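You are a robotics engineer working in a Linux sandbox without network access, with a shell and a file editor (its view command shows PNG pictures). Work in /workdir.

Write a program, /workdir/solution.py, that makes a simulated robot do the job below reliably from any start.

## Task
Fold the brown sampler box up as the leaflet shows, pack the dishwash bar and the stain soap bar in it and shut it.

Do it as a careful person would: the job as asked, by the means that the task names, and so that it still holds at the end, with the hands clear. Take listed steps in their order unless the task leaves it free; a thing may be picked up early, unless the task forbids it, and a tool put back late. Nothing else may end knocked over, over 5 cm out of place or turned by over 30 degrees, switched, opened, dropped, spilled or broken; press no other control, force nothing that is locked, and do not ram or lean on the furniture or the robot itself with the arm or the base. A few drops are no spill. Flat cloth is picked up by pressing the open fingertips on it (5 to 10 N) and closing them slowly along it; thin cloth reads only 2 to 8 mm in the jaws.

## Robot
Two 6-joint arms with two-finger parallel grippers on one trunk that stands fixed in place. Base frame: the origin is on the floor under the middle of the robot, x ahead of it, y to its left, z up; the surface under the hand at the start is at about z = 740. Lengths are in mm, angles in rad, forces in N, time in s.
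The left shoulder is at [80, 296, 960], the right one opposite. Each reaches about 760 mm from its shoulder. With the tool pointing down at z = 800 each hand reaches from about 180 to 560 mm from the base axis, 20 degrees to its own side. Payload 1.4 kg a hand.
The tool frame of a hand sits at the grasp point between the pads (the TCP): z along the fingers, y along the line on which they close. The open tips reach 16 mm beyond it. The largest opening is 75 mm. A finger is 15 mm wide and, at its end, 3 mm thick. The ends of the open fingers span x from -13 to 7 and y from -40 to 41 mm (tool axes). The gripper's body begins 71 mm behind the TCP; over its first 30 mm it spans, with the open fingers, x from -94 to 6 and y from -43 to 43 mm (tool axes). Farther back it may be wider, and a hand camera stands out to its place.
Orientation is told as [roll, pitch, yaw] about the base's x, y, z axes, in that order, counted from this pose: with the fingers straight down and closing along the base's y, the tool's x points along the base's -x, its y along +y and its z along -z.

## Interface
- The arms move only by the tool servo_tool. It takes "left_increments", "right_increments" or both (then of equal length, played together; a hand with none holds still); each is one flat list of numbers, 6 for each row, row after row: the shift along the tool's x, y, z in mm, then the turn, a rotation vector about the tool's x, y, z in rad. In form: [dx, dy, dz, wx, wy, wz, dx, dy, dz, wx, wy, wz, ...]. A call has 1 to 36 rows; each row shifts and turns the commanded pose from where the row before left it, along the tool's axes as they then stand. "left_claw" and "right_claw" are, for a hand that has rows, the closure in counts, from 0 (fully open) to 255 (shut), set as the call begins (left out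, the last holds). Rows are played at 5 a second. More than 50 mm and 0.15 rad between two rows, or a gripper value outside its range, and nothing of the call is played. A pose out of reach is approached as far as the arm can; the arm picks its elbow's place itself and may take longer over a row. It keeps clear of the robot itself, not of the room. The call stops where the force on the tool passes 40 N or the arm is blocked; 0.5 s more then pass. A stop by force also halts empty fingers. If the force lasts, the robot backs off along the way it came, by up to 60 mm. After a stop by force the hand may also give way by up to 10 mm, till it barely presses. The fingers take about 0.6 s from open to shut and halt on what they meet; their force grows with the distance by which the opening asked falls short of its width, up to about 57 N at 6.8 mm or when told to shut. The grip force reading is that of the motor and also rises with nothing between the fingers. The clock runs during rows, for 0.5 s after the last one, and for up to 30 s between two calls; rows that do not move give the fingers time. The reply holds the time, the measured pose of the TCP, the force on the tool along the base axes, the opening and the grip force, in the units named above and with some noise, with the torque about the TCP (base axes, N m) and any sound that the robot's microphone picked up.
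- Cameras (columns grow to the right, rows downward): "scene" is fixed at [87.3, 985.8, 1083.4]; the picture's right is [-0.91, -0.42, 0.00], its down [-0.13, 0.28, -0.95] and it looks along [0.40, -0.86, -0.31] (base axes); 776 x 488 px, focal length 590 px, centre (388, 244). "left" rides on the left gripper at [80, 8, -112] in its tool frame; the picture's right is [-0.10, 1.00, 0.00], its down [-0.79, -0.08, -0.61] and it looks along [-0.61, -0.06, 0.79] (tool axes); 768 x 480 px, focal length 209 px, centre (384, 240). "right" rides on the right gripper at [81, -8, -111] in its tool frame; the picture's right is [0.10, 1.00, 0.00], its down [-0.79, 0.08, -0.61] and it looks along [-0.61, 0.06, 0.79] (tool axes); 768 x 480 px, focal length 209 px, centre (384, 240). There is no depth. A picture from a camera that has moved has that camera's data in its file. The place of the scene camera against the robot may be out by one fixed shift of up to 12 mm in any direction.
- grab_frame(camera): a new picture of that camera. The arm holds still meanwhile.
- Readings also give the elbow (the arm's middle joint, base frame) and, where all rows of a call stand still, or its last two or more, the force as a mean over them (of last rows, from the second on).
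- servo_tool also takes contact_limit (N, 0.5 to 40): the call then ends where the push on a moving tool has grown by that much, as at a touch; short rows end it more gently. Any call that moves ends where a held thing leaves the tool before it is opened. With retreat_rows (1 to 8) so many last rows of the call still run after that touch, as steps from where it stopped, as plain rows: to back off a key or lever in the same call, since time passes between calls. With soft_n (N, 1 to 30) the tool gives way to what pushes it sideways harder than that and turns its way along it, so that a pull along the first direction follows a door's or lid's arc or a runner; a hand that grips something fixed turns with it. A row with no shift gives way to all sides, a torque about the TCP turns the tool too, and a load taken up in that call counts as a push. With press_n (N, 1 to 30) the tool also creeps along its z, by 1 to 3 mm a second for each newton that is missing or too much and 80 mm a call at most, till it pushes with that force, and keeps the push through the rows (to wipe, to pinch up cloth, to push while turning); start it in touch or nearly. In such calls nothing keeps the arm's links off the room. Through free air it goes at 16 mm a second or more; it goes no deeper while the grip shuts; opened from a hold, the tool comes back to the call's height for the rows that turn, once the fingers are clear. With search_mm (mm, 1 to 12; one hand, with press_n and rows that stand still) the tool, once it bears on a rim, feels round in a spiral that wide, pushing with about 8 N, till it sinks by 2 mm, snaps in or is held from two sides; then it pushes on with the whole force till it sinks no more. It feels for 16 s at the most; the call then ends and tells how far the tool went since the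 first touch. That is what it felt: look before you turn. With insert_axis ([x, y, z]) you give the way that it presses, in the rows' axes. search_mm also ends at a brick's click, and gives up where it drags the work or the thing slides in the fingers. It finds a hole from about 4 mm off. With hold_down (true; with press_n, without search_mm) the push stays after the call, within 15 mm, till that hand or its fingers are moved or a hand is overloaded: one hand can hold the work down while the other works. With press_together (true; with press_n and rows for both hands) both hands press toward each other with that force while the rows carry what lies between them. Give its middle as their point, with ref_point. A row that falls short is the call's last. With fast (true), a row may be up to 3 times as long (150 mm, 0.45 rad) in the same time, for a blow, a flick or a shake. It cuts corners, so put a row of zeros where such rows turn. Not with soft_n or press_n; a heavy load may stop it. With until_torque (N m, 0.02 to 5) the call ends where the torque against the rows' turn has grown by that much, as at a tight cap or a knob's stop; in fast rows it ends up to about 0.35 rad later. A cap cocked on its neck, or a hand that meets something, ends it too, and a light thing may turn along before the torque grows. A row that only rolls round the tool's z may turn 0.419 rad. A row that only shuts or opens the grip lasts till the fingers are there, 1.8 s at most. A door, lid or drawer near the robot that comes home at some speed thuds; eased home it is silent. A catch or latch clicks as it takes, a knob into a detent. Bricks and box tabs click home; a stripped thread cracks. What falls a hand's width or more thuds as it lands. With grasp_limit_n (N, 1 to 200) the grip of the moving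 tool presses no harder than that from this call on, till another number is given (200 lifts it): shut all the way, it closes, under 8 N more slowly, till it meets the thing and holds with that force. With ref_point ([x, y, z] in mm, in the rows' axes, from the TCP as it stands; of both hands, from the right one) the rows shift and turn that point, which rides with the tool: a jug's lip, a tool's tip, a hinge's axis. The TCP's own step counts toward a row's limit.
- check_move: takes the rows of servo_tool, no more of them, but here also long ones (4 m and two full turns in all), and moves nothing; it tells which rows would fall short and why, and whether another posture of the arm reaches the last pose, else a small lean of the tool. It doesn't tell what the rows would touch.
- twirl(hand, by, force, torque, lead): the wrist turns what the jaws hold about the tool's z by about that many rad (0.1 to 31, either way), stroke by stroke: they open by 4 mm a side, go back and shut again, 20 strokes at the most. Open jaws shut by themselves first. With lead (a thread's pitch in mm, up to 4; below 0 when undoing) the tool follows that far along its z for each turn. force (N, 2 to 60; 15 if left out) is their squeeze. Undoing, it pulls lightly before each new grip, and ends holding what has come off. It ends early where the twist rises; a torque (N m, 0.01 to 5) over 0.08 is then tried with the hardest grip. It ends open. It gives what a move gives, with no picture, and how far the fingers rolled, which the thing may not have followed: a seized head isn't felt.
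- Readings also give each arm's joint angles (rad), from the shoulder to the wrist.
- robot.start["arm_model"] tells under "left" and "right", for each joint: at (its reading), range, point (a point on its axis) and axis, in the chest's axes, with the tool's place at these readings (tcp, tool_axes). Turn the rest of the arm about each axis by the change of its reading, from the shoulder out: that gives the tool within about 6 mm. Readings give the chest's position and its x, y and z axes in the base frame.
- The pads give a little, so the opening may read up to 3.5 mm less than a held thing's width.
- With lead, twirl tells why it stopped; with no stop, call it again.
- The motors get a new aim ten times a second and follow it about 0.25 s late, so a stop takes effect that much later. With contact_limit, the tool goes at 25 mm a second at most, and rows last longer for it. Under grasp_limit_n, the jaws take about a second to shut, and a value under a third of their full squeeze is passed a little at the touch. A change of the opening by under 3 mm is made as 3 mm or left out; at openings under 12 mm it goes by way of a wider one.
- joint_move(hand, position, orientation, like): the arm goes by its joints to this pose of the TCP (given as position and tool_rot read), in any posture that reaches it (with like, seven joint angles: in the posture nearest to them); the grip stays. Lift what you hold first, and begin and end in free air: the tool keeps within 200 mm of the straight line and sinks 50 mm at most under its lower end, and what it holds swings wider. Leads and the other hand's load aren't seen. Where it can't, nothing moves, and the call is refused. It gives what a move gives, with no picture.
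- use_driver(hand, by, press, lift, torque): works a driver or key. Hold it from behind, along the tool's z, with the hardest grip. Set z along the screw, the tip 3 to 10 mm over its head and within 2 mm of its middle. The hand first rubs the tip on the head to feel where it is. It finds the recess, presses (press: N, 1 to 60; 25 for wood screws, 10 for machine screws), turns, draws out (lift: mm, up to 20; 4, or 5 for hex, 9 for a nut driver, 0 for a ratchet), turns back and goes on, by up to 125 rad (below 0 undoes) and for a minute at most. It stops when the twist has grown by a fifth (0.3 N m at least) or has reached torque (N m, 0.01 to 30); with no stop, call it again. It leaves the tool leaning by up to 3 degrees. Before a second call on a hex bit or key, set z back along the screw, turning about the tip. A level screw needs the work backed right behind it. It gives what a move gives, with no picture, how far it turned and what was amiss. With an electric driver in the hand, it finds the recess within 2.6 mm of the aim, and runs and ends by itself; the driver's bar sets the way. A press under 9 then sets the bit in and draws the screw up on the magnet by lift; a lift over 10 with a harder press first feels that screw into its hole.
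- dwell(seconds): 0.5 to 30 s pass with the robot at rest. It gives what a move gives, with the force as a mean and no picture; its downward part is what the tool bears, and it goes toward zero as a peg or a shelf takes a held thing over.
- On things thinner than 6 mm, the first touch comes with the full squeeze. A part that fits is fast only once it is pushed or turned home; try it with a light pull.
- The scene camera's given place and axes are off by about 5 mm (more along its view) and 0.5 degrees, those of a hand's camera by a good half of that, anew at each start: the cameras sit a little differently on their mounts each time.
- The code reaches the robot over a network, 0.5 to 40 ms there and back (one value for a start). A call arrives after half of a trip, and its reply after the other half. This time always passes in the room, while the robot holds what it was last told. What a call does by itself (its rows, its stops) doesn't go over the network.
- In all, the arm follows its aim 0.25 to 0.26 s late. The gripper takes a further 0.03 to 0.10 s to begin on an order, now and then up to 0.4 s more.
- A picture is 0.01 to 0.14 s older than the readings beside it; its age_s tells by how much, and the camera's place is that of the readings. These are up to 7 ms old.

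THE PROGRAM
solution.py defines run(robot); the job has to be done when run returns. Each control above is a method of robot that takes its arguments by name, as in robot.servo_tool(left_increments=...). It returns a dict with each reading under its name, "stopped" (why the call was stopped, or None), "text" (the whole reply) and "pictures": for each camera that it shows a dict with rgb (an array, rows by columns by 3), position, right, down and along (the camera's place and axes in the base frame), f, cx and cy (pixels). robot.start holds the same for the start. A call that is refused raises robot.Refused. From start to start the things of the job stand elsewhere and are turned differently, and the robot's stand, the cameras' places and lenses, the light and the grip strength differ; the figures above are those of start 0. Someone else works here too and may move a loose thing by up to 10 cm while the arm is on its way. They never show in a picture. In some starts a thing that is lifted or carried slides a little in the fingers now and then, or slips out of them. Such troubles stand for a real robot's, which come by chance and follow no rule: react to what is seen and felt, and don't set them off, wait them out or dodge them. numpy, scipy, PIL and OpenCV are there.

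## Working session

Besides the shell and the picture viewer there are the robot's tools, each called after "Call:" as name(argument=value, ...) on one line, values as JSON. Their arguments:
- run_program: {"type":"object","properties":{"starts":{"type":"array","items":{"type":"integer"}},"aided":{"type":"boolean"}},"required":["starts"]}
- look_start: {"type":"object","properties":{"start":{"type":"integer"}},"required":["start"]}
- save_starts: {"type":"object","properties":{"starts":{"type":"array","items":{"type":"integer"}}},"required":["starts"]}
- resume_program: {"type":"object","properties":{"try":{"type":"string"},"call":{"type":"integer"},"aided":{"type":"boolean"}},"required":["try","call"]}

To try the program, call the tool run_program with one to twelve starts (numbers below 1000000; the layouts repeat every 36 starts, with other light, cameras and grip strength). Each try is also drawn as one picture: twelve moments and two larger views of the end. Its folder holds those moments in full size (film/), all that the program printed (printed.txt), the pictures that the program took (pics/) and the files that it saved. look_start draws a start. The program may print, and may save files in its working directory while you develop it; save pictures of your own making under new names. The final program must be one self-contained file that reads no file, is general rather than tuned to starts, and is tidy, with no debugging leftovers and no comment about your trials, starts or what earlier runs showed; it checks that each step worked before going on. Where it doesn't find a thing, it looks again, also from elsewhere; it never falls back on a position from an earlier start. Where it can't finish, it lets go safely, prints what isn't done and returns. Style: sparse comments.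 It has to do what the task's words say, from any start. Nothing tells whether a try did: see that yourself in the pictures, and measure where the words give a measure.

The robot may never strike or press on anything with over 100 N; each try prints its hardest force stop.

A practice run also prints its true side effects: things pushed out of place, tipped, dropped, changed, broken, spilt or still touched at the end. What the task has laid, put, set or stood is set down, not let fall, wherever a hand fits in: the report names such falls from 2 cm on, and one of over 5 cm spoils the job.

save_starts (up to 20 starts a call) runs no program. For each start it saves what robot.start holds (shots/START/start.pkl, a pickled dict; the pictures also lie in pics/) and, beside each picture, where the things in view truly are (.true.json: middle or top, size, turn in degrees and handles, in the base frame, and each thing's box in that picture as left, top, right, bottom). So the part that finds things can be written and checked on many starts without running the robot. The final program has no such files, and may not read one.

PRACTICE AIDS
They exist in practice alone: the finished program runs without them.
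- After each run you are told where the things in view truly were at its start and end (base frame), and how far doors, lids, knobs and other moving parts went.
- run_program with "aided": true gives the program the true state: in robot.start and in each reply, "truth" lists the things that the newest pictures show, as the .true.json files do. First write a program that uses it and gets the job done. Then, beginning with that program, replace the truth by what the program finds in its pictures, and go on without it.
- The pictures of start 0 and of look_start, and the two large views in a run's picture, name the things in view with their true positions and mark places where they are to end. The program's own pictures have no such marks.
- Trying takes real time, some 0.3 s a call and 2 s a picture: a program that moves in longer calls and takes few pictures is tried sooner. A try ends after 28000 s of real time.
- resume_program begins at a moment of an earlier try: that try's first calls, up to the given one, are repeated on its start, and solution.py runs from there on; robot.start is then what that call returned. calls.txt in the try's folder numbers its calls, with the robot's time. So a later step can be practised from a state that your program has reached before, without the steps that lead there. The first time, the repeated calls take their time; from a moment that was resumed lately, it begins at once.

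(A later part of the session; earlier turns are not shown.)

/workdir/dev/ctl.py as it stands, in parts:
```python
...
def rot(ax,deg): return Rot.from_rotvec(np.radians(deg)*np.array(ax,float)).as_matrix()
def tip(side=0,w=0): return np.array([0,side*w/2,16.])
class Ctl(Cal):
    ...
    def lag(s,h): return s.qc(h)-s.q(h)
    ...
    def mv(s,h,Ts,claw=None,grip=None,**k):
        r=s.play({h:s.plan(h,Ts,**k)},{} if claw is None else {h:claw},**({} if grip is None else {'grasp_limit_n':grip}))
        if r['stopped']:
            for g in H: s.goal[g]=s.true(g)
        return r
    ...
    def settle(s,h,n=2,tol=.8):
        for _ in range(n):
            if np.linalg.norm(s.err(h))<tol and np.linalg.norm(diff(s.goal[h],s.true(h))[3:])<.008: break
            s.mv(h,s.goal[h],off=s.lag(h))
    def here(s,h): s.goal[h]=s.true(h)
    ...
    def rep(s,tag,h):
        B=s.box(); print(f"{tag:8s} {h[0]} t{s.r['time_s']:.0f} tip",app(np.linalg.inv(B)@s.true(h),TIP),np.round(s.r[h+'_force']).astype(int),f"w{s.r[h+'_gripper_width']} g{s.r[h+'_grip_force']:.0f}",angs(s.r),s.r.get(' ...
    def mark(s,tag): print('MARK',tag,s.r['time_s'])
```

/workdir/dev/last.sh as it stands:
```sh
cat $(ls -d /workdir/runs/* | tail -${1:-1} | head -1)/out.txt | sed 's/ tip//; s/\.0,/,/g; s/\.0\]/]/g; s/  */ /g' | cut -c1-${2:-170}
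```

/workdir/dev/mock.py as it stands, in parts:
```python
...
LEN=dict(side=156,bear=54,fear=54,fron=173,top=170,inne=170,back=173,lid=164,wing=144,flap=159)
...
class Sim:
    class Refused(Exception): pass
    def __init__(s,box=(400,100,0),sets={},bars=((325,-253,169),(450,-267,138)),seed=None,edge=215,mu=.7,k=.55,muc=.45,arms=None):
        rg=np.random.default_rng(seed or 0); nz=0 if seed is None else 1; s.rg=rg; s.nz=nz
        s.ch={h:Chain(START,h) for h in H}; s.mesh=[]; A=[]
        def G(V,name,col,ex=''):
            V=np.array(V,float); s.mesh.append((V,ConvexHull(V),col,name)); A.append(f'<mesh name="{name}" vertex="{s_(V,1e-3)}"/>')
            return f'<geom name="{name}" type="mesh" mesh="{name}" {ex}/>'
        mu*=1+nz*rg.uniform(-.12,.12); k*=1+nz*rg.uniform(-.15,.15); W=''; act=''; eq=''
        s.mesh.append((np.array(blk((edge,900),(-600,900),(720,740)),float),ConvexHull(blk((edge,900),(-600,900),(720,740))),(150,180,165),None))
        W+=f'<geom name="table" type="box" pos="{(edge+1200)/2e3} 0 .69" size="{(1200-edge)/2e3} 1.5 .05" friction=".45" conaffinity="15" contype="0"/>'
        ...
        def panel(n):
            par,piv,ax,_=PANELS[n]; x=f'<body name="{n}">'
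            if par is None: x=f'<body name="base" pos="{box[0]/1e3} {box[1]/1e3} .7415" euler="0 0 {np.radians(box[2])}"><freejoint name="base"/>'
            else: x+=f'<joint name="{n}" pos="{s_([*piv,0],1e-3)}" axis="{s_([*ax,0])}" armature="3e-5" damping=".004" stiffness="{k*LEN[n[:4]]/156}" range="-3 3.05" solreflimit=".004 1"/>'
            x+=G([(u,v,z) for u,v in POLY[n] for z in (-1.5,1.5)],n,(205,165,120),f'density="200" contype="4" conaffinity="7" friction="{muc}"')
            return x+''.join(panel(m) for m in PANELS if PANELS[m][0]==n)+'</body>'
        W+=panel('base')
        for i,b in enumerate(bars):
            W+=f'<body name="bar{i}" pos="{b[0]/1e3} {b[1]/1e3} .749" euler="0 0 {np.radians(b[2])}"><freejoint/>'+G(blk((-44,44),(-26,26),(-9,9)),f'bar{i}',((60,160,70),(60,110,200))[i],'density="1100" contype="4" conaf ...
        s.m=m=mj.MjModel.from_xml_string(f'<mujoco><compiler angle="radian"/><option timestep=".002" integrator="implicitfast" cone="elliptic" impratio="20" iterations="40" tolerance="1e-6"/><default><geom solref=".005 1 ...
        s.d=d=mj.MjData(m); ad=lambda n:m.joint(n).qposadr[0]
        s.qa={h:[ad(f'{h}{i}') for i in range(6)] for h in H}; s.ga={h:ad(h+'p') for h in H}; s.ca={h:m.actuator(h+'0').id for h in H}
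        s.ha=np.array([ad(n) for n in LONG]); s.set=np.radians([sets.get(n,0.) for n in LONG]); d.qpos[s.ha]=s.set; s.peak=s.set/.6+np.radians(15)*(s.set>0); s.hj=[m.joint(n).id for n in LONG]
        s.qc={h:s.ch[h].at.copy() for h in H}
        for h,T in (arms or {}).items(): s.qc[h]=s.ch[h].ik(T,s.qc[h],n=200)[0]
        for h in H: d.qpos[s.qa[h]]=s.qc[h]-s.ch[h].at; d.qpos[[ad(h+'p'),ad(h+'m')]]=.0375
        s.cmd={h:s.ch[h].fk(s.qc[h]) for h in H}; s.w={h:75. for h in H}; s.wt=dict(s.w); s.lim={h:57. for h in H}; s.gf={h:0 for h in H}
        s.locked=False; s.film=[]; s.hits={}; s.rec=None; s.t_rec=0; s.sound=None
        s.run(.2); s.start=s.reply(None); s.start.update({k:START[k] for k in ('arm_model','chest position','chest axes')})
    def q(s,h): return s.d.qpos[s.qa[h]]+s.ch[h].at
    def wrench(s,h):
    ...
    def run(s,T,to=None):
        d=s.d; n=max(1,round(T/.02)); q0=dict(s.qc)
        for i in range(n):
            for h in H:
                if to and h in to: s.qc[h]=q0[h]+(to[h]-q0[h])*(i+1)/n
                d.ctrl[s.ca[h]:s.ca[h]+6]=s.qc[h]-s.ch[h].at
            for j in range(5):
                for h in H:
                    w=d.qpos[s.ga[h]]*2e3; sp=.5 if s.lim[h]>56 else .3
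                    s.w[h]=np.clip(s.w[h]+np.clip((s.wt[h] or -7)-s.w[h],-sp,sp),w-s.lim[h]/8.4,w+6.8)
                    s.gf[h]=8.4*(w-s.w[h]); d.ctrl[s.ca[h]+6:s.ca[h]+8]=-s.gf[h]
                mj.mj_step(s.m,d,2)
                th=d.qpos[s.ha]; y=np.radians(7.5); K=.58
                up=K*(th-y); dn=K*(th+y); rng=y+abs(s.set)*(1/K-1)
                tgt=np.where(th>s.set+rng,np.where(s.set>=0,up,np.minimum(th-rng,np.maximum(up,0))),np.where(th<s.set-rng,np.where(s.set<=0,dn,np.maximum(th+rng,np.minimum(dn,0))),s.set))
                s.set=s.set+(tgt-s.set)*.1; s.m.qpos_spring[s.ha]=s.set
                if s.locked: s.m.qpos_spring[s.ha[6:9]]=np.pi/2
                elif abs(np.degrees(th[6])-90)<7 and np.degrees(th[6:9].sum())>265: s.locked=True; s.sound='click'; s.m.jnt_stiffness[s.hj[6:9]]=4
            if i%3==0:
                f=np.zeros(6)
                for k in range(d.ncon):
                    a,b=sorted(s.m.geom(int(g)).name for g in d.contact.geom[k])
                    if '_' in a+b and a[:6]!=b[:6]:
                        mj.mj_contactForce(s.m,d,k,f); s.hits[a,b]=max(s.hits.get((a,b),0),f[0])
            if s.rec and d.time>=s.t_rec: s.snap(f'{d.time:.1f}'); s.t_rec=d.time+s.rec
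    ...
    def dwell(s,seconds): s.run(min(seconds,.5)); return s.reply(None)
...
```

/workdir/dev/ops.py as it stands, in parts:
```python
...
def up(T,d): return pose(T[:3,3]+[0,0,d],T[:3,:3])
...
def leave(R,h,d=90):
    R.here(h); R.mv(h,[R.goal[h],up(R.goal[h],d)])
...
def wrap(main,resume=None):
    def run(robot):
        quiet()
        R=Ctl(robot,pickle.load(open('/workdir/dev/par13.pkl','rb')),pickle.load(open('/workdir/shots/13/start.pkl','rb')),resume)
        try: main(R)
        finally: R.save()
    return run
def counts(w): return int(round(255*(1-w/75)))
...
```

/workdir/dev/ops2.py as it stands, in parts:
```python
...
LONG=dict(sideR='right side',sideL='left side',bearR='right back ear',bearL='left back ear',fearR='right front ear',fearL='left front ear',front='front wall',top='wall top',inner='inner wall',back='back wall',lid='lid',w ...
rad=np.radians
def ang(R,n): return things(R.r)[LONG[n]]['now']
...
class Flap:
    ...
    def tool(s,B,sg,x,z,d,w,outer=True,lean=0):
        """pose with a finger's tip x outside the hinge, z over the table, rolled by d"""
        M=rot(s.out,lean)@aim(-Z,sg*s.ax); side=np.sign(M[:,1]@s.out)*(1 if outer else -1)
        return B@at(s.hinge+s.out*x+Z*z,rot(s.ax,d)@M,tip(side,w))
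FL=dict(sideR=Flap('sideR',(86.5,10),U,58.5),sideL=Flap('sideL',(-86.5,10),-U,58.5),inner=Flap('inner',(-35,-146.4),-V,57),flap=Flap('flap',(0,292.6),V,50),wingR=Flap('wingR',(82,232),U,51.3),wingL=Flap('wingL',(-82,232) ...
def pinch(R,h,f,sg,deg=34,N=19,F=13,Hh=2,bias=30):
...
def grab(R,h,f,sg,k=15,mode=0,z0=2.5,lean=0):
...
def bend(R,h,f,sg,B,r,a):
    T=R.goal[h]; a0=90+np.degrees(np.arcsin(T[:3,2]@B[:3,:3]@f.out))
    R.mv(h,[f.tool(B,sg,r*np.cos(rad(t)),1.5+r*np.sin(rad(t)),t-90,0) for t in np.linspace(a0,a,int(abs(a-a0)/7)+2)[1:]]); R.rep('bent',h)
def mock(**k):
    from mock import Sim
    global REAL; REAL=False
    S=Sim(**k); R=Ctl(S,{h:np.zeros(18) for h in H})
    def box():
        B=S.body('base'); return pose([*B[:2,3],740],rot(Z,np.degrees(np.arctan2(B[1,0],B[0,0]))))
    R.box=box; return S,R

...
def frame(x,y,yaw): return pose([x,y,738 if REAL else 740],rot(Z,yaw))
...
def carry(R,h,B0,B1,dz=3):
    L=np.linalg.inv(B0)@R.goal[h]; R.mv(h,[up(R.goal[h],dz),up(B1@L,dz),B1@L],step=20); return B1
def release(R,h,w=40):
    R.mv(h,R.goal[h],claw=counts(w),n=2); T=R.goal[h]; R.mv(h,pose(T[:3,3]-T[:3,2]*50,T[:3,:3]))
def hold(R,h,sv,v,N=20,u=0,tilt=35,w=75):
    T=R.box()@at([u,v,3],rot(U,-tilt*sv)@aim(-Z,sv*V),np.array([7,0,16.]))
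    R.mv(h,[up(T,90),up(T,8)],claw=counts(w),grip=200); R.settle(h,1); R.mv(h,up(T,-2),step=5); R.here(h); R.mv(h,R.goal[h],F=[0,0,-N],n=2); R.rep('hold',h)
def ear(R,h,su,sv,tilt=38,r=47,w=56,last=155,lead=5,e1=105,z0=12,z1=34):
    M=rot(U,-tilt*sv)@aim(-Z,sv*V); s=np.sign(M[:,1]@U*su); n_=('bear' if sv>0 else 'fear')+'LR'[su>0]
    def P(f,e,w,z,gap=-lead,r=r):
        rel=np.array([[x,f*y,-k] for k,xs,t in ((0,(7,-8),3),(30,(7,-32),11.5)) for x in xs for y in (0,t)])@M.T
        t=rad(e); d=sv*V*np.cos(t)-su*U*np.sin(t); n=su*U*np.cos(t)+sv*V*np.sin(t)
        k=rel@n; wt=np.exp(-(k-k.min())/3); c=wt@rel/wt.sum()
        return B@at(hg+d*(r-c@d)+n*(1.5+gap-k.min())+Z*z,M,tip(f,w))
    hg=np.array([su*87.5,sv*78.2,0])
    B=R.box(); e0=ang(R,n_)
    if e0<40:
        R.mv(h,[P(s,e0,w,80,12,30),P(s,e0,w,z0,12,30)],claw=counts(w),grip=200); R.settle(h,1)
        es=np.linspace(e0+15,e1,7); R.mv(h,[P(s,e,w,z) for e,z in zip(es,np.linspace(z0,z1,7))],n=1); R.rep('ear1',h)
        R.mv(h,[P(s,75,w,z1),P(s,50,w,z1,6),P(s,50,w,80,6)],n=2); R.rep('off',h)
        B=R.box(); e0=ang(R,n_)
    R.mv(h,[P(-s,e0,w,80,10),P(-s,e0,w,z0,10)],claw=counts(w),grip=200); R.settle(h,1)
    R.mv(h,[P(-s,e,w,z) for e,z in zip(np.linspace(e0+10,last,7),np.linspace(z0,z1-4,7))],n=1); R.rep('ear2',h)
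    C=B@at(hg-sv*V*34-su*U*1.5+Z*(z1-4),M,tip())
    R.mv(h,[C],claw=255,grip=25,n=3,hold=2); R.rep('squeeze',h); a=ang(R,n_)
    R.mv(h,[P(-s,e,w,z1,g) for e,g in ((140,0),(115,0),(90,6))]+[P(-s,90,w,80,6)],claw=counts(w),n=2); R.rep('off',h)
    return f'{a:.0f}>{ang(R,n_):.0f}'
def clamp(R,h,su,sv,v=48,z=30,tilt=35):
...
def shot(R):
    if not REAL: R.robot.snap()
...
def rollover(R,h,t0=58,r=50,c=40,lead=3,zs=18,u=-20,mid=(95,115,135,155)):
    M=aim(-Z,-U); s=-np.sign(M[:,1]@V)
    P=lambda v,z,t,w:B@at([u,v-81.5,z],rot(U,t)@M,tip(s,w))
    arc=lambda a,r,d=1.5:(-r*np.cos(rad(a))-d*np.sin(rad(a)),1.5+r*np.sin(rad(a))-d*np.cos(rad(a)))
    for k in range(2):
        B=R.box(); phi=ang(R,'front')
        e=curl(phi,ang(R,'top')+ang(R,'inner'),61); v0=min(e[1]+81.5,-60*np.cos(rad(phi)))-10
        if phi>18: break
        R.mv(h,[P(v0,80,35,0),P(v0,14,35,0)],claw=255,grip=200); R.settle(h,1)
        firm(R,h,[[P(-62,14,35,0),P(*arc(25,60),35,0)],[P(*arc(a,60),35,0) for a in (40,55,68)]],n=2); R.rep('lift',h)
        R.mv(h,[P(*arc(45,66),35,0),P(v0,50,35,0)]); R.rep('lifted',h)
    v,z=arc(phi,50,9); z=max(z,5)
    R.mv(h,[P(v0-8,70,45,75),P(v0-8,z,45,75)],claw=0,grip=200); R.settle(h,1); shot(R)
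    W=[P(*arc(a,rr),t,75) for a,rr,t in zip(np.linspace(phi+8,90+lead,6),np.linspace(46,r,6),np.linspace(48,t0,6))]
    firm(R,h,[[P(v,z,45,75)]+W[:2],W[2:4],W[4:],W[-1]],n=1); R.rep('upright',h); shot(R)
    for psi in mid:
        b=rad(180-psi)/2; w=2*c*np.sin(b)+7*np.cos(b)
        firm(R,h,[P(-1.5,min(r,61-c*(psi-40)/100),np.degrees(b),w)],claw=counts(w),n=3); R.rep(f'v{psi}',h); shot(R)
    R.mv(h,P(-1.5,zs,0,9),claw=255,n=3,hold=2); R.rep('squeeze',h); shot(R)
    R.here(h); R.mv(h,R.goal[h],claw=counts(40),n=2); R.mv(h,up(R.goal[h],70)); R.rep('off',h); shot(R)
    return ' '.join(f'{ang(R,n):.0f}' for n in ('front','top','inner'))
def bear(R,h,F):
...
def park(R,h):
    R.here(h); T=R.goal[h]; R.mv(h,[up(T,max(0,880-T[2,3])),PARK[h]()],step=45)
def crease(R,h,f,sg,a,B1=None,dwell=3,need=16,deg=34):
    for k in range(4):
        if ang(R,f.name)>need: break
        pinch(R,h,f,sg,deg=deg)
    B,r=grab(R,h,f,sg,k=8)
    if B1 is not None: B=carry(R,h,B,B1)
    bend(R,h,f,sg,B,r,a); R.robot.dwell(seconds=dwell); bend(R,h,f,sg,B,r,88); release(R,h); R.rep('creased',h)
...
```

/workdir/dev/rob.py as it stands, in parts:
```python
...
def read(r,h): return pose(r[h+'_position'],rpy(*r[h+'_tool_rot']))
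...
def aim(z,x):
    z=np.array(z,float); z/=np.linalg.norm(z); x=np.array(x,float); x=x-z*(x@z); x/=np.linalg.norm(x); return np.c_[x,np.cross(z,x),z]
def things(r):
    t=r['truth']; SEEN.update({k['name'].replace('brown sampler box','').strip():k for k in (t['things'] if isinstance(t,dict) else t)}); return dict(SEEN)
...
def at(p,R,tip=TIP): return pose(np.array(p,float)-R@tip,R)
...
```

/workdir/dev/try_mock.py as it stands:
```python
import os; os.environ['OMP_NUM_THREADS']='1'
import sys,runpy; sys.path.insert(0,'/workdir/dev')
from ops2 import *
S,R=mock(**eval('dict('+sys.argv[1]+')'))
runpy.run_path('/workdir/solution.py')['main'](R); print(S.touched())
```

```bash
cd /workdir; python3 - <<'E'
s=open('dev/mock.py').read()
s=s.replace("mu=.7,k=.55,","mu=.7,k=.09,")
s=s.replace('''armature="3e-5" damping=".004" stiffness="{k*LEN[n[:4]]/156}" range''','''armature="2e-5" damping=".002" frictionloss="{.11*k*LEN[n[:4]]/170}" solreffriction=".004 1" solimpfriction=".999 .9999 .001" stiffness=".5" range''')
s=s.replace("s.peak=s.set/.6+np.radians(15)*(s.set>0); s.hj=[m.joint(n).id for n in LONG]","s.hj=[m.joint(n).id for n in LONG]; s.My=k*np.array([LEN[n[:4]] for n in LONG])/170; s.kap=np.full(len(LONG),.53); s.hi=np.where(s.set>.03,s.set/.555+.1,0); s.lo=np.where(s.set<-.03,s.set/.555-.1,0); s.crease()")
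a=s.index("                th=d.qpos[s.ha]; y="); b=s.index("            if i%3==0:")
s=s[:a]+"""                s.crease()
"""+s[b:]
s=s.replace("    def q(s,h): return s.d","""    def crease(s):
        th=s.d.qpos[s.ha]; y=np.radians(10); new=th>s.hi+.002
        s.kap=np.where(new,np.maximum(.48,s.kap-(th-s.hi)*.3),np.where(th>s.hi-.1,s.kap+(.58-s.kap)*.001,s.kap)); s.hi=np.maximum(s.hi,th); s.lo=np.minimum(s.lo,th)
        rest=np.where(s.hi>-s.lo,s.kap*np.maximum(s.hi-y,0),.55*np.minimum(s.lo+y,0)); s.m.qpos_spring[s.ha]=rest
        s.m.jnt_stiffness[s.hj]=s.My/np.maximum(y,np.maximum(s.hi,-s.lo)-abs(rest))
        if s.locked: s.m.qpos_spring[s.ha[6]]=np.pi/2; s.m.qpos_spring[s.ha[7:9]]=s.at; s.m.jnt_stiffness[s.hj[6:9]]=1
        elif abs(np.degrees(th[6])-90)<7 and np.degrees(th[6:9].sum())>265: s.locked=True; s.sound='click'; s.at=np.radians([90,90])
    def q(s,h): return s.d""")
s=s.replace("s.ha=np.array([ad(n) for n in LONG]);","s.locked=sets.get('top',0)==90; s.at=np.radians([90,90]); s.ha=np.array([ad(n) for n in LONG]);")
s=s.replace("s.locked=False; s.film","s.film")
open('dev/mock.py','w').write(s)
E
cat > dev/ops3.py <<'E'
from ops2 import *
def pin(R,h,v,N=8,u=0):
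    T=R.box()@at([u,v,3],aim(-Z,np.sign(v)*V),tip())
    R.mv(h,[up(T,100),up(T,8)],claw=0,grip=200,step=45); R.settle(h,1); R.mv(h,up(T,-2),step=5); R.here(h); R.mv(h,R.goal[h],F=[0,0,-N],n=2); R.rep('pin',h)
def ear(R,h,su,sv,tilt=38,r=47,w=56,last=140,lead=1,e1=100,z0=14,z1=30,dwell=3):
    M=rot(U,-tilt*sv)@aim(-Z,sv*V); s=np.sign(M[:,1]@U*su); n_=('bear' if sv>0 else 'fear')+'LR'[su>0]
    def P(f,e,w,z,gap=-lead,r=r):
        rel=np.array([[x,f*y,-k] for k,xs,t in ((0,(7,-8),3),(30,(7,-32),11.5)) for x in xs for y in (0,t)])@M.T
        t=rad(e); d=sv*V*np.cos(t)-su*U*np.sin(t); n=su*U*np.cos(t)+sv*V*np.sin(t)
        k=rel@n; wt=np.exp(-(k-k.min())/3); c=wt@rel/wt.sum()
        return B@at(hg+d*(r-c@d)+n*(1.5+gap-k.min())+Z*z,M,tip(f,w))
    hg=np.array([su*87.5,sv*78.2,0])
    B=R.box(); e0=ang(R,n_)
    if e0<40:
        R.mv(h,[P(s,e0,w,80,12,30),P(s,e0,w,z0,12,30)],claw=counts(w),grip=200); R.settle(h,1)
        es=np.linspace(e0+15,e1,7); R.mv(h,[P(s,e,w,z) for e,z in zip(es,np.linspace(z0,z1,7))],n=1); R.rep('ear1',h)
        R.mv(h,[P(s,75,w,z1),P(s,50,w,z1,6),P(s,50,w,80,6)],n=2); R.rep('off',h)
        B=R.box(); e0=ang(R,n_)
    R.mv(h,[P(-s,e0,w,80,10),P(-s,e0,w,z0,10)],claw=counts(w),grip=200); R.settle(h,1)
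    R.mv(h,[P(-s,e,w,z) for e,z in zip(np.linspace(e0+10,last,7),np.linspace(z0,z1,7))],n=1); R.rep('ear2',h)
    C=B@at(hg-sv*V*36-su*U*2.5+Z*z1,M,tip())
    R.mv(h,[C],claw=255,n=2,hold=dwell); R.rep('squeeze',h); a=ang(R,n_)
    R.mv(h,[P(-s,e,w,z1,g) for e,g in ((140,0),(115,0),(90,8))]+[P(-s,90,w,80,8)],claw=counts(w),n=2); R.rep('off',h)
    return f'{a:.0f}>{ang(R,n_):.0f}'
def shift(R,h,B1,N=8):
    B=R.box(); R.here(h); T=B1@np.linalg.inv(B)@R.goal[h]; R.mv(h,T,F=[0,0,-N],step=12); R.mv(h,T,off=R.lag(h),n=1); R.rep('shift',h)
def allears(R,x=(350,365),y=50):
    for hh,h,sv,v in (('right','left',1,-170),('left','right',-1,190)):
        pin(R,hh,v)
        for su,xc in zip((1,-1),x):
            shift(R,hh,frame(xc,y,0)); ear(R,h,su,sv)
        leave(R,hh)
def chain(phi,tau,psi,c):
    a=rad([phi,phi+tau,phi+tau+psi]); p=np.array([58.2,6.7,c])
    return np.array([0,-81.5-p@np.cos(a),1.5+p@np.sin(a)])
def front(R,h='right',hh='left',B1=None,a=122,u=-10):
    f=FL['inner']
    for k in range(6):
        if ang(R,f.name)>15: break
        pinch(R,h,f,1,deg=30)
    B,r=grab(R,h,f,1,k=15); B=carry(R,h,B,B1); bend(R,h,f,1,B,r,a); R.robot.dwell(seconds=3); bend(R,h,f,1,B,r,80)
    hold(R,hh,1,25,N=12); B=R.box(); M=aim(-Z,-U)
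    P=lambda phi,psi:B@at(chain(phi,0,psi,r)+U*f.hinge[0],rot(-U,phi+psi-90)@M,tip())
    R.mv(h,[P(p,s) for p,s in zip(np.linspace(8,62,7),np.linspace(76,48,7))],hold=3); R.rep('lift',h)
    R.mv(h,[P(p,55) for p in (52,43,33)]); release(R,h,30); R.rep('lifted',h); shot(R)
def rollover(R,h,t0=55,r=48,c=40,lead=1,zs=22,u=-20,mid=(90,112,135,155)):
    M=aim(-Z,-U); s=-np.sign(M[:,1]@V); B=R.box(); phi=ang(R,'front')
    P=lambda v,z,t,w:B@at([u,v-81.5,z],rot(U,t)@M,tip(s,w))
    arc=lambda a,r,d=1.5:(-r*np.cos(rad(a))-d*np.sin(rad(a)),1.5+r*np.sin(rad(a))-d*np.cos(rad(a)))
    e=chain(phi,ang(R,'top'),ang(R,'inner'),61); v0=min(e[1]+81.5,-65*np.cos(rad(phi)))-10
    v,z=arc(phi,50,9); z=max(z,8)
    R.mv(h,[P(v0-8,70,45,75),P(v0-8,z,45,75)],claw=0,grip=200); R.settle(h,1); shot(R)
    W=[P(*arc(a,rr),t,75) for a,rr,t in zip(np.linspace(phi+8,90+lead,6),np.linspace(46,r,6),np.linspace(48,t0,6))]
    R.mv(h,[P(v,z,45,75)]+W,n=1); R.settle(h,1); R.rep('upright',h); shot(R)
    for psi in mid:
        b=rad(180-psi)/2; w=2*c*np.sin(b)+5*np.cos(b)
        R.mv(h,P(-.5,min(r,66-c*(psi-35)/110),np.degrees(b),w),claw=counts(w),n=3,off=R.off[h]); R.rep(f'v{psi}',h); shot(R)
    R.mv(h,P(-1.5,zs,0,9),claw=255,n=3,hold=2); R.rep('squeeze',h); shot(R)
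    R.here(h); R.mv(h,R.goal[h],claw=counts(40),n=2); R.mv(h,up(R.goal[h],70)); R.rep('off',h); shot(R)
    return ' '.join(f'{ang(R,n):.0f}' for n in ('front','top','inner'))
E
cat > solution.py <<'E'
import sys,re; sys.path.insert(0,'/workdir/dev')
from ops3 import *
def main(R):
    things(R.r); park(R,'left'); allears(R); park(R,'left'); R.mark('ears')
    front(R,B1=frame(350,20,0)); R.mark('lifted'); rollover(R,'right'); leave(R,'left'); R.rep('end','left'); R.mark('front')
run=wrap(main,'020_start13')
E
sed -i 's/print(S.touched())/print(S.touched(),S.mingap); S.film and S.sheet(((0,0),),c=[0,-60,20],span=330)/' dev/try_mock.py
python3 dev/try_mock.py "box=(406,58,1),seed=1,sets=dict(sideR=86,sideL=86,bearR=-11,bearL=-11,fearR=-11,fearL=-11)" | sed 's/ tip//; s/\.0,/,/g; s/  */ /g' | cut -c1-500
```

```text
pin r t9 [ -0.8 -172.2 2.6] [1 1 7] w74.9 g0 [406, 58, 742.0] 1.0 t0 risi=86 lesi=86 ribaea=-10 lebaea=-10 rifrea=-10 lefrea=-10 
shift r t11 [ -12.3 -169.5 2.6] [6 0 7] w74.9 g0 [379, 49, 742.0] -4.3 t0 
ear1 l t16 [11.7 82.7 27.8] [ 9 3 -2] w55.9 g0 [375, 48, 743.0] -4.1 t1 ribaea=97 
off l t17 [ 33. 122.9 76.7] [-1 -3 -4] w55.9 g0 [375, 48, 742.0] -4.1 t0 risi=80 ribaea=48 
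ear2 l t21 [86.5 51.6 30.3] [-9 4 1] w55.9 g0 [375, 48, 742.0] -4.1 t0 risi=69 ribaea=134 
squeeze l t22 [86.1 45.4 30.5] [-7 3 2] w3.0 g57 [372, 46, 742.0] -3.8 t0 risi=89 lesi=83 ribaea=179 
off l t24 [75.5 96.6 76.6] [-1 -3 -4] w55.9 g0 [372, 46, 742.0] -3.8 t0 risi=81 ribaea=95 
shift r t25 [ -14.3 -171.6 2.4] [-7 -8 10] w74.8 g0 [372, 46, 742.0] -3.8 t0 
ear1 l t29 [-21.7 78.6 29. ] [-6 5 3] w55.9 g0 [380, 49, 745.0] -5.7 t2 lesi=85 lebaea=105 bawa=-3 
off l t31 [-39.8 117.7 77.1] [-1 -4 -5] w55.9 g0 [380, 49, 742.0] -5.7 t0 lesi=82 lebaea=53 bawa=-0 
ear2 l t34 [-86.1 52.3 27.9] [ 9 2 -3] w55.9 g0 [380, 49, 742.0] -5.7 t0 lesi=75 lebaea=136 
squeeze l t36 [-86.6 45.4 28.5] [0 3 0] w3.0 g57 [381, 48, 742.0] -6.0 t0 lesi=90 lebaea=179 
off l t37 [-74. 95.6 77.3] [-1 -4 -6] w55.9 g0 [381, 48, 742.0] -6.0 t0 lesi=82 lebaea=95 
pin l t43 [ -0.9 190.9 2.4] [1 0 6] w75.0 g0 [381, 48, 742.0] -6.0 t0 
shift l t44 [ -9.9 189.7 1.6] [9 1 2] w75.0 g0 [358, 50, 742.0] -0.8 t0 
ear1 r t49 [ 61. -90. 27.4] [ 0 -5 -1] w55.9 g1 [321, 66, 742.0] -10.0 t0 risi=92 rifrea=-7 
off r t50 [ 87. -124.4 77.6] [-2 2 -4] w55.9 g0 [321, 66, 742.0] -10.0 t0 risi=89 
ear2 r t54 [ 88.1 -50. 30.1] [-5 -6 1] w55.9 g0 [320, 66, 742.0] -10.6 t0 risi=78 rifrea=138 
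squeeze r t55 [ 86.4 -42.7 31. ] [-4 -4 2] w3.0 g57 [321, 66, 742.0] -10.4 t0 risi=91 lesi=80 lebaea=93 rifrea=179 
off r t57 [ 74.1 -94.7 77.9] [-2 2 -4] w55.9 g0 [321, 66, 742.0] -10.4 t0 risi=84 rifrea=95 
shift l t58 [ -4.7 168. 2.7] [-9 7 11] w74.8 g0 [324, 64, 742.0] -10.9 t0 
ear1 r t62 [-22.8 -79.1 28.6] [-4 -7 2] w55.9 g0 [335, 60, 748.0] -9.3 t3 lesi=88 lefrea=103 bawa=2 
off r t64 [ -42.3 -118.1 78.4] [-3 3 -5] w55.9 g0 [335, 60, 742.0] -9.3 t0 lesi=78 lefrea=51 bawa=-0 
ear2 r t67 [-83.8 -50.9 29.6] [-1 -7 2] w55.9 g0 [335, 60, 743.0] -9.3 t1 lesi=74 lefrea=134 
squeeze r t69 [-86.3 -43.4 30.1] [-2 -6 3] w2.8 g57 [337, 60, 742.0] -9.1 t0 lesi=89 lefrea=179 
off r t71 [-73.7 -94.5 78.4] [-3 3 -5] w55.9 g0 [337, 60, 742.0] -9.1 t0 lesi=81 lefrea=95 
MARK ears 72.80000000001174
pinch inner -0>3 set 5.1 [3. 3.7]
pinch inner 5>3 set 5.4 [6.9 6.4]
pinch inner 5>3 set 5.5 [6.7 6.7]
pinch inner 6>38 set 15.2 [7.3 7.3]
under r t112 [ -36.3 -173.9 9.1] [-4 -6 2] w50.9 g0 [361, 87, 742.0] -5.3 t0 risi=79 ribaea=92 rifrea=93 lefrea=93 inwa=15 
bite r t113 [ -37.1 -187.5 19. ] [ 3 -7 22] w9.6 g57 [361, 99, 741.0] -4.6 t0 inwa=30 
risen r t114 [ -36.9 -176.2 42.1] [ 0 -4 5] w3.9 g57 [359, 111, 742.0] -4.0 t0 lebaea=91 wato=6 inwa=49 
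bent r t118 [ -37.5 -167.6 48.1] [ 1 -5 14] w5.7 g57 [349, 54, 742.0] 2.2 t0 lefrea=91 wato=0 inwa=67 
bent r t120 [ -40.2 -195.2 38.9] [ 5 5 -1] w-0.4 g56 [346, 62, 742.0] 1.9 t0 inwa=37 
hold l t124 [-0.1 20.9 5. ] [ 1 0 10] w75.0 g0 [346, 62, 742.0] 1.8 t0 
lift r t127 [-34.9 -97.3 94.7] [ -6 -10 -1] w-0.4 g56 [346, 62, 742.0] 1.8 t0 
lifted r t129 [ -34.4 -138.4 123.1] [-2 1 -4] w30.0 g0 [346, 62, 742.0] 1.8 t0 rifrea=91 
MARK lifted 129.39999999988976
upright r t135 [-21.9 -65.6 77.1] [-4 -7 1] w75.2 g1 [346, 66, 742.0] 1.5 t0 frwa=84 
v90 r t135 [-21.7 -58.1 80.5] [ -1 -10 8] w61.5 g12 [346, 67, 742.0] 1.5 t0 lesi=79 ribaea=91 rifrea=108 lefrea=111 frwa=94 wato=-7 
v112 r t136 [-21.9 -53.7 74.1] [ -5 -13 21] w56.4 g57 [346, 68, 742.0] 1.5 t0 risi=74 lesi=74 rifrea=115 lefrea=123 frwa=97 wato=-46 inwa=82 
v135 r t137 [-21.8 -41.2 68.1] [-6 -7 26] w56.4 g57 [346, 68, 741.0] 1.5 t0 risi=59 lesi=60 rifrea=164 lefrea=166 frwa=108 wato=-49 
v155 r t138 [-21.7 -35. 62.2] [-7 -8 33] w56.3 g57 [346, 68, 742.0] 1.5 t0 risi=51 lesi=51 rifrea=167 frwa=113 
STOP force limit
squeeze r t139 [-21.9 -48.1 62.2] [-1 -1 8] w56.4 g57 [346, 68, 742.0] 1.5 t0 risi=61 lesi=61 rifrea=117 lefrea=117 frwa=98 wato=-23 inwa=88 
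off r t141 [-21.8 -45.8 113.9] [ -1 -2 -15] w56.2 g57 [350, 59, 766.0] 1.8 t17 risi=72 lesi=72 rifrea=95 lefrea=95 frwa=78 wato=-13 inwa=81 bawa=17 
end l t142 [-2.3 25.2 90.3] [ 2 0 -18] w75.2 g2 [344, 71, 786.0] 2.5 t20 frwa=76 wato=-18 inwa=80 bawa=12 li=5 
MARK front 141.79999999994897
inner/Rp0:80 bearR/Lp0:45 inner/Rm0:64 bearR/Lm0:58 Lp0/sideR:41 Lm0/sideR:23 bearL/Lm0:18 bearL/Lp0:47 Lm0/sideL:42 Lp0/sideL:5 Lp0/lid:12 Lm0/lid:9 fearR/Rm0:39 Rm0/sideR:43 fearR/Rp0:47 Rp0/sideR:30 fearL/Rp0:6 fearL/Rm0:30 Rp0/sideL:28 Rm0/sideL:4 front/Rp0:27 Rp0/top:27 base/Lp0:14 base/Lm0:14 Rm0/table:5 Rm0/top:59 front/Rm0:29 Lplate/Rp0:9 Lp2/Rp1:16 Lplate/Rp1:6 inner/Lm2:1 -0.023847925569124667
```

```bash
cd /workdir; cat >> dev/ops3.py <<'E'
def overbend(R,h,f,sg,B,r,a,a1=125,r1=42,w=34,dwell=3):
    bend(R,h,f,sg,B,r,a1)
    P=lambda t,r,d,w:f.tool(B,sg,r*np.cos(rad(t))+1.5*np.sin(rad(t)),1.5+r*np.sin(rad(t))-1.5*np.cos(rad(t)),d,w)
    R.mv(h,P(a1,r,a1-90,w),claw=counts(w),n=2)
    W=[P(*x,w) for x in zip(np.linspace(a1,a,7),np.linspace(r,r1,7),np.linspace(a1-90,12,7))]
    R.mv(h,W[1:]); R.settle(h,1); R.rep('flat',h); shot(R); R.robot.dwell(seconds=dwell)
    R.mv(h,[P(t,r1,min(12,t-90),w) for t in np.linspace(a,88,7)[1:]]); R.mv(h,up(R.goal[h],50)); R.rep('off',h)
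def nudge(R,h,f,sg,a):
    B=R.box(); a0=ang(R,f.name); w=40
    P=lambda t,z:f.tool(B,sg,48*np.cos(rad(t))+(w/2 if t==a0 else 1.5 if t>a0 else w-1.5),z,0,w)
    R.mv(h,[P(a0,80),P(a0,45)],claw=counts(w)); R.mv(h,P(a,45),step=6,hold=2); R.rep('nudge',h); R.mv(h,P(a0,45),step=6); R.mv(h,P(a0,80)); R.rep('nudged',h)
E
cat > solution.py <<'E'
import sys,re; sys.path.insert(0,'/workdir/dev')
from ops3 import *
def main(R):
    things(R.r); park(R,'left'); h='left'
    for su,sg,a in ((-1,1,168),(1,-1,176)):
        f=FL['side'+'LR'[su>0]]; B=R.box(); R.mv(h,[f.tool(B,sg,20,85,0,40),f.tool(B,sg,20,40,0,40)],claw=counts(40)); R.settle(h,1)
        R.mv(h,f.tool(B,sg,1.5,40,0,3),claw=255,n=2,hold=2); B=carry(R,h,B,frame(365,90,0)); R.settle(h,1)
        overbend(R,h,f,sg,B,38.5,a); nudge(R,h,f,sg,68); nudge(R,h,f,sg,112)
    R.mark('sides')
run=wrap(main,'020_start13')
E
sed -i 's/S.sheet(((0,0),),c=\[0,-60,20\],span=330)/S.sheet(**eval("dict("+(sys.argv[2:]+["views=((0,0),),c=[0,-60,20],span=330"])[0]+")"))/' dev/try_mock.py
cat > dev/m.sh <<'E'
python3 /workdir/dev/try_mock.py "$@" | sed 's/ tip//; s/\.0,/,/g; s/\.0\]/]/g; s/  */ /g' | cut -c1-600
E
sh dev/m.sh "box=(406,58,1),seed=1,sets=dict(sideR=86,sideL=86,bearR=-11,bearL=-11,fearR=-11,fearL=-11)"
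```

```text
bent l t11 [-66.4 12.7 33.2] [-5 2 1] w-0.2 g57 [367, 86, 744] -0.7 t1 risi=79 lesi=123 ribaea=-9 lebaea=-9 rifrea=-9 lefrea=-8 
flat l t13 [-51.1 19.1 12.4] [ 5 -4 9] w34.5 g3 [376, 86, 742] 0.1 t0 lesi=140 
off l t16 [-106.6 19.5 91.6] [ 2 2 -5] w34.1 g0 [401, 86, 742] 3.0 t0 lesi=80 
nudge l t19 [-118.4 13.6 44.8] [ 7 -4 -1] w40.0 g0 [397, 85, 742] 2.6 t0 lesi=73 
nudged l t21 [-90.6 10.6 77.9] [-2 -2 -4] w40.0 g0 [397, 85, 742] 2.6 t0 
nudge l t24 [-67. 10.1 45.8] [-9 4 1] w40.0 g0 [414, 88, 742] 4.7 t0 lesi=92 
nudged l t27 [-113.9 13.4 77.8] [ 2 2 -5] w40.0 g0 [413, 88, 742] 4.5 t0 lesi=76 
bent l t34 [66.7 11.8 31.5] [ 4 -2 -4] w-0.2 g57 [362, 89, 743] 0.2 t1 risi=123 lesi=79 
flat l t36 [53.1 9.6 10.2] [-5 3 15] w34.5 g3 [354, 89, 741] -0.8 t0 risi=139 
off l t39 [108.7 10. 91.5] [-3 -1 -4] w34.1 g0 [329, 96, 742] -2.7 t0 risi=78 
nudge l t42 [118.8 7.1 45.9] [-12 5 0] w40.0 g0 [333, 95, 742] -2.2 t0 risi=73 
nudged l t44 [93.7 9.8 77.1] [ 0 3 -4] w40.0 g0 [333, 95, 742] -2.2 t0 
nudge l t47 [66.1 12.5 44.3] [ 9 -4 -1] w40.0 g0 [316, 98, 742] -4.3 t0 risi=92 
nudged l t50 [115.3 10.8 77.2] [-2 -1 -4] w40.0 g0 [318, 98, 742] -4.0 t0 risi=75 
MARK sides 50.200000000015386
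Lm0/sideL:81 Lp0/sideL:78 Lp0/sideR:64 Lm0/sideR:70 80.0
```

Call:
resume_program(try="020_start13", call=91, aided=true)

```text
start 13: the program ran to its end; ended at 345 s after 41 calls; force stops 0; side effects: none; picture: runs/025_start13/film.png
truly, at the start (base frame, mm): brown sampler box middle [452.0, 91.0, 741.0], turned 4.0 degrees; dishwash bar middle [325.0, -253.0, 749.0], turned 169.0 degrees; brown sampler box inside top [452.0, 93.0, 743.0], turned 4.0 degrees; stain soap bar middle [450.0, -267.0, 749.0], turned 138.0 degrees; brown sampler box left lid wing middle [331.0, 302.0, 741.0], turned to 0.0 degrees (shut 90.0, open 0.0); brown sampler box inner wall middle [466.0, -84.0, 741.0], turned to 0.0 degrees (shut 90.0, open 0.0); brown sampler box left front ear middle [346.0, -25.0, 741.0], turned to -0.0 degrees (shut 90.0, open 0.0); brown sampler box lid flap middle [428.0, 407.0, 741.0], turned to 0.0 degrees (shut 90.0, open 0.0); brown sampler box wall top middle [463.0, -52.0, 741.0], turned to -0.0 degrees (shut 90.0, open 0.0); brown sampler box lid middle [436.0, 307.0, 741.0], turned to 0.0 degrees (shut 90.0, open 0.0); brown sampler box front wall middle [461.0, -20.0, 741.0], turned to -0.0 degrees (shut 90.0, open 0.0); brown sampler box left back ear middle [329.0, 189.0, 741.0], turned to 0.0 degrees (shut 90.0, open 0.0); brown sampler box left side middle [337.0, 82.0, 741.0], turned to -0.0 degrees (shut 90.0, open 0.0); brown sampler box back wall middle [444.0, 201.0, 741.0], turned to -0.0 degrees (shut 90.0, open 0.0); brown sampler box right lid wing middle [539.0, 318.0, 741.0], turned to 0.0 degrees (shut 90.0, open 0.0); brown sampler box right front ear middle [576.0, -7.0, 741.0], turned to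 -0.0 degrees (shut 90.0, open 0.0)
truly, at the end (base frame, mm): brown sampler box middle [332.0, 93.0, 741.0], turned -3.0 degrees; dishwash bar middle [325.0, -253.0, 749.0], turned 169.0 degrees; brown sampler box inside top [332.0, 94.0, 743.0], turned -3.0 degrees; stain soap bar middle [450.0, -267.0, 749.0], turned 138.0 degrees; brown sampler box right side middle [425.0, 87.0, 770.0], turned to 77.3 degrees (shut 90.0, open 0.0); brown sampler box right back ear middle [436.0, 194.0, 769.0], turned to -11.0 degrees (shut 90.0, open 0.0); brown sampler box right front ear middle [424.0, -20.0, 769.0], turned to -10.8 degrees (shut 90.0, open 0.0); brown sampler box back wall middle [338.0, 203.0, 741.0], turned to -0.0 degrees (shut 90.0, open 0.0); brown sampler box front wall middle [326.0, -18.0, 742.0], turned to 0.0 degrees (shut 90.0, open 0.0); brown sampler box wall top middle [324.0, -50.0, 742.0], turned to 0.0 degrees (shut 90.0, open 0.0); brown sampler box left side middle [240.0, 98.0, 770.0], turned to 79.3 degrees (shut 90.0, open 0.0); brown sampler box right lid wing middle [449.0, 306.0, 742.0], turned to 0.2 degrees (shut 90.0, open 0.0); brown sampler box inner wall middle [322.0, -82.0, 742.0], turned to -0.0 degrees (shut 90.0, open 0.0); brown sampler box left back ear middle [241.0, 205.0, 769.0], turned to -11.3 degrees (shut 90.0, open 0.0); brown sampler box left front ear middle [229.0, -9.0, 769.0], turned to -10.9 degrees (shut 90.0, open 0.0); brown sampler box lid middle [345.0, 308.0, 741.0], turned to -0.0 degrees (shut 90.0, open 0.0)
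truly, parts that move: brown sampler box left lid wing turns from 90 (shut) to 0 (open) degrees: 0 at the start, 0 to 0.4 on the way, 0.4 at the end; brown sampler box inner wall turns from 90 (shut) to 0 (open) degrees: 0 at the start, 0 to 0 on the way, -0 at the end; brown sampler box left front ear turns from 90 (shut) to 0 (open) degrees: -0 at the start, -11 to -0 on the way, -10.9 at the end; brown sampler box lid flap turns from 90 (shut) to 0 (open) degrees: 0 at the start, 0 to 0 on the way, 0 at the end; brown sampler box wall top turns from 90 (shut) to 0 (open) degrees: -0 at the start, -0 to -0 on the way, 0 at the end; brown sampler box lid turns from 90 (shut) to 0 (open) degrees: 0 at the start, -0.3 to 0.1 on the way, -0 at the end; brown sampler box front wall turns from 90 (shut) to 0 (open) degrees: -0 at the start, -0 to 0.9 on the way, 0 at the end; brown sampler box left back ear turns from 90 (shut) to 0 (open) degrees: 0 at the start, -11.3 to 0 on the way, -11.3 at the end
```

```bash
cd /workdir; sh dev/last.sh 1 200
```

```text
unreachable left [504.3 65.5 854.6] 9.5 [ 0.5 1.2 0.5 1.4 1.5 -1. ]
bent l t292 [-67.9 8.2 34.3] [-5 3 3] w2.2 g60 [373, 90, 741] 0.0 t0 risi=86 ribaea=-11 rifrea=-11 lesi=123 lebaea=-11 lefrea=-11 
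flat l t295 [-72. 11. 7.] [ 1 0 -1] w34.1 g0 [410, 94, 741] 4.0 t0 lesi=98 
off l t302 [-98.8 4. 90.5] [ 1 1 -2] w34.1 g0 [394, 93, 741] 1.0 t0 lesi=81 
nudge l t305 [-115.6 13.6 44.8] [ 5 -3 -2] w40.1 g0 [388, 91, 742] 1.0 t0 lesi=78 
nudged l t307 [-85.1 9.3 77.2] [ 0 0 -3] w40.1 g0 [388, 91, 741] 1.0 t0 
nudge l t311 [-72.7 8.2 45.9] [-6 4 2] w40.1 g0 [411, 94, 741] 4.0 t0 lesi=86 
nudged l t314 [-111.4 10. 76.7] [ 2 0 -4] w40.1 g0 [407, 93, 741] 3.0 t0 lesi=79 
bent l t322 [67.7 12.2 29.5] [-1 1 1] w2.0 g60 [356, 92, 742] -2.0 t0 risi=122 
flat l t326 [67.2 9. 6. ] [ 0 -1 8] w33.8 g0 [335, 91, 741] -4.0 t0 risi=103 
off l t332 [100.8 10.5 89.2] [ 0 -2 -2] w34.0 g0 [340, 92, 742] -3.0 t0 risi=80 
nudge l t335 [115.8 3. 45.6] [-10 6 1] w40.0 g0 [348, 91, 741] -2.0 t0 risi=76 
nudged l t338 [91.7 4.2 75.3] [ 1 0 -4] w40.0 g0 [348, 91, 741] -2.0 t0 
nudge l t341 [72.9 10. 42.2] [ 7 -3 -2] w40.0 g0 [325, 94, 742] -4.0 t0 risi=84 
nudged l t345 [115.7 6.2 75.3] [ 0 -2 -4] w40.0 g0 [332, 93, 741] -3.0 t0 risi=77 
MARK sides 344.6
```

```bash
cd /workdir; cat >> dev/ops3.py <<'E'
def pin(R,h,v,N=16,u=0,w=60):
    T=R.box()@at([u,v,3],aim(-Z,-U),tip())
    R.mv(h,[up(T,100),up(T,8)],claw=counts(w),grip=200,step=45); R.settle(h,1); R.mv(h,up(T,-2),step=5); R.here(h); R.mv(h,R.goal[h],F=[0,0,-N],n=2); R.rep('pin',h)
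def overbend(R,h,f,sg,a,r=44,w=36,dwell=5,d=-3):
    B=R.box()
    P=lambda t,r=r:f.tool(B,sg,r*np.cos(rad(t))+1.5*np.sin(rad(t)),1.5+r*np.sin(rad(t))-1.5*np.cos(rad(t)),d,w)
    R.mv(h,P(90),claw=counts(w),n=2)
    R.mv(h,[P(t) for t in np.linspace(90,150,6)[1:]]); R.rep('150',h)
    R.mv(h,[P(t) for t in np.linspace(150,a,4)[1:]]); R.settle(h,2); R.rep('flat',h); shot(R); R.r=R.robot.dwell(seconds=dwell); R.rep('dwelt',h)
    R.mv(h,[P(t) for t in np.linspace(a,85,8)[1:]]); R.mv(h,up(R.goal[h],45)); R.rep('off',h)
E
cat > solution.py <<'E'
import sys,re; sys.path.insert(0,'/workdir/dev')
from ops3 import *
def main(R):
    things(R.r); park(R,'left'); h='left'
    for su,sg,a in ((-1,1,168),(1,-1,178)):
        f=Flap('side'+'LR'[su>0],(86.5*su,25),U*su,58.5); B=R.box(); R.mv(h,[f.tool(B,sg,20,85,0,40),f.tool(B,sg,20,40,0,40)],claw=counts(40)); R.settle(h,1)
        if su<0: R.mv(h,f.tool(B,sg,1.5,40,0,3),claw=255,n=2,hold=2); B=carry(R,h,B,frame(362,100,0)); R.settle(h,1); pin(R,'right',-165)
        overbend(R,h,f,sg,a); nudge(R,h,f,sg,68); nudge(R,h,f,sg,120)
    R.mark('sides')
run=wrap(main,'020_start13')
E
sh dev/m.sh "box=(406,58,1),seed=1,sets=dict(sideR=86,sideL=86,bearR=-11,bearL=-11,fearR=-11,fearL=-11)"
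```

```text
pin r t13 [ -0.7 -167.2 2.8] [ 2 1 13] w60.0 g0 [361, 105, 760] 0.1 t6 risi=80 lesi=90 ribaea=-9 lebaea=-9 rifrea=-8 lefrea=-9 frwa=-3 wato=7 inwa=3 bawa=-4 li=-2 
150 l t15 [-37.2 25.7 29.3] [-9 2 10] w36.0 g1 [361, 106, 742] 0.1 t0 lesi=139 frwa=0 wato=0 inwa=-0 bawa=0 li=-0 
flat l t17 [-27.8 25.7 11.2] [ 0 -5 15] w36.1 g1 [362, 106, 742] 0.1 t0 lesi=166 lebaea=-90 lefrea=-90 
dwelt l t18 [-27.8 25.7 11.3] [-1 -4 16] w36.0 g1 [362, 106, 742] 0.1 t0 
off l t20 [-73.7 24.5 89.1] [ 2 2 -5] w35.9 g0 [362, 106, 742] 0.1 t0 lesi=91 lebaea=-49 lefrea=-49 
nudge l t23 [-112.5 28.9 46. ] [10 -3 -1] w40.2 g2 [361, 106, 744] 0.5 t0 lesi=81 lebaea=-47 frwa=-2 wato=2 
nudged l t25 [-84. 26.2 78.2] [-2 -2 -5] w40.0 g0 [361, 107, 742] 0.5 t0 lesi=84 frwa=-0 
nudge l t29 [-46.3 25.4 45.4] [-9 3 1] w40.1 g0 [361, 107, 742] 0.5 t0 lesi=116 
nudged l t31 [-90.7 25.6 77.9] [ 2 2 -5] w40.0 g0 [361, 107, 742] 0.5 t0 lesi=91 
150 l t36 [36.5 27.9 29.8] [10 -3 6] w35.9 g0 [361, 107, 742] 0.5 t0 risi=139 
flat l t37 [33.4 27.8 4.6] [ 4 0 33] w36.1 g2 [359, 106, 742] 0.4 t0 risi=169 lesi=87 ribaea=-90 rifrea=-90 wato=0 
dwelt l t38 [33.3 27.8 4.3] [ 4 0 33] w36.0 g2 [359, 106, 741] 0.4 t0 
off l t40 [75.5 23.7 88.2] [-2 -1 -4] w35.9 g0 [359, 106, 742] 0.4 t0 risi=90 lesi=85 ribaea=-50 rifrea=-50 
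nudge l t43 [111.3 23. 46.1] [-16 3 2] w40.2 g2 [359, 106, 743] 0.4 t0 risi=82 
nudged l t46 [87.5 25.4 77.1] [ 0 2 -4] w40.0 g0 [359, 106, 742] 0.4 t0 risi=84 
nudge l t49 [46.6 26.6 44.5] [10 -3 -1] w40.0 g0 [359, 106, 742] 0.4 t0 risi=116 
nudged l t52 [91.9 24.7 77.4] [-2 -1 -4] w40.0 g0 [359, 106, 742] 0.4 t0 risi=90 
MARK sides 51.6000000000171
Lm0/sideL:59 Lp0/sideL:47 front/Rp0:25 inner/Rm0:6 Lp0/sideR:40 Lm0/sideR:4 0.0
```

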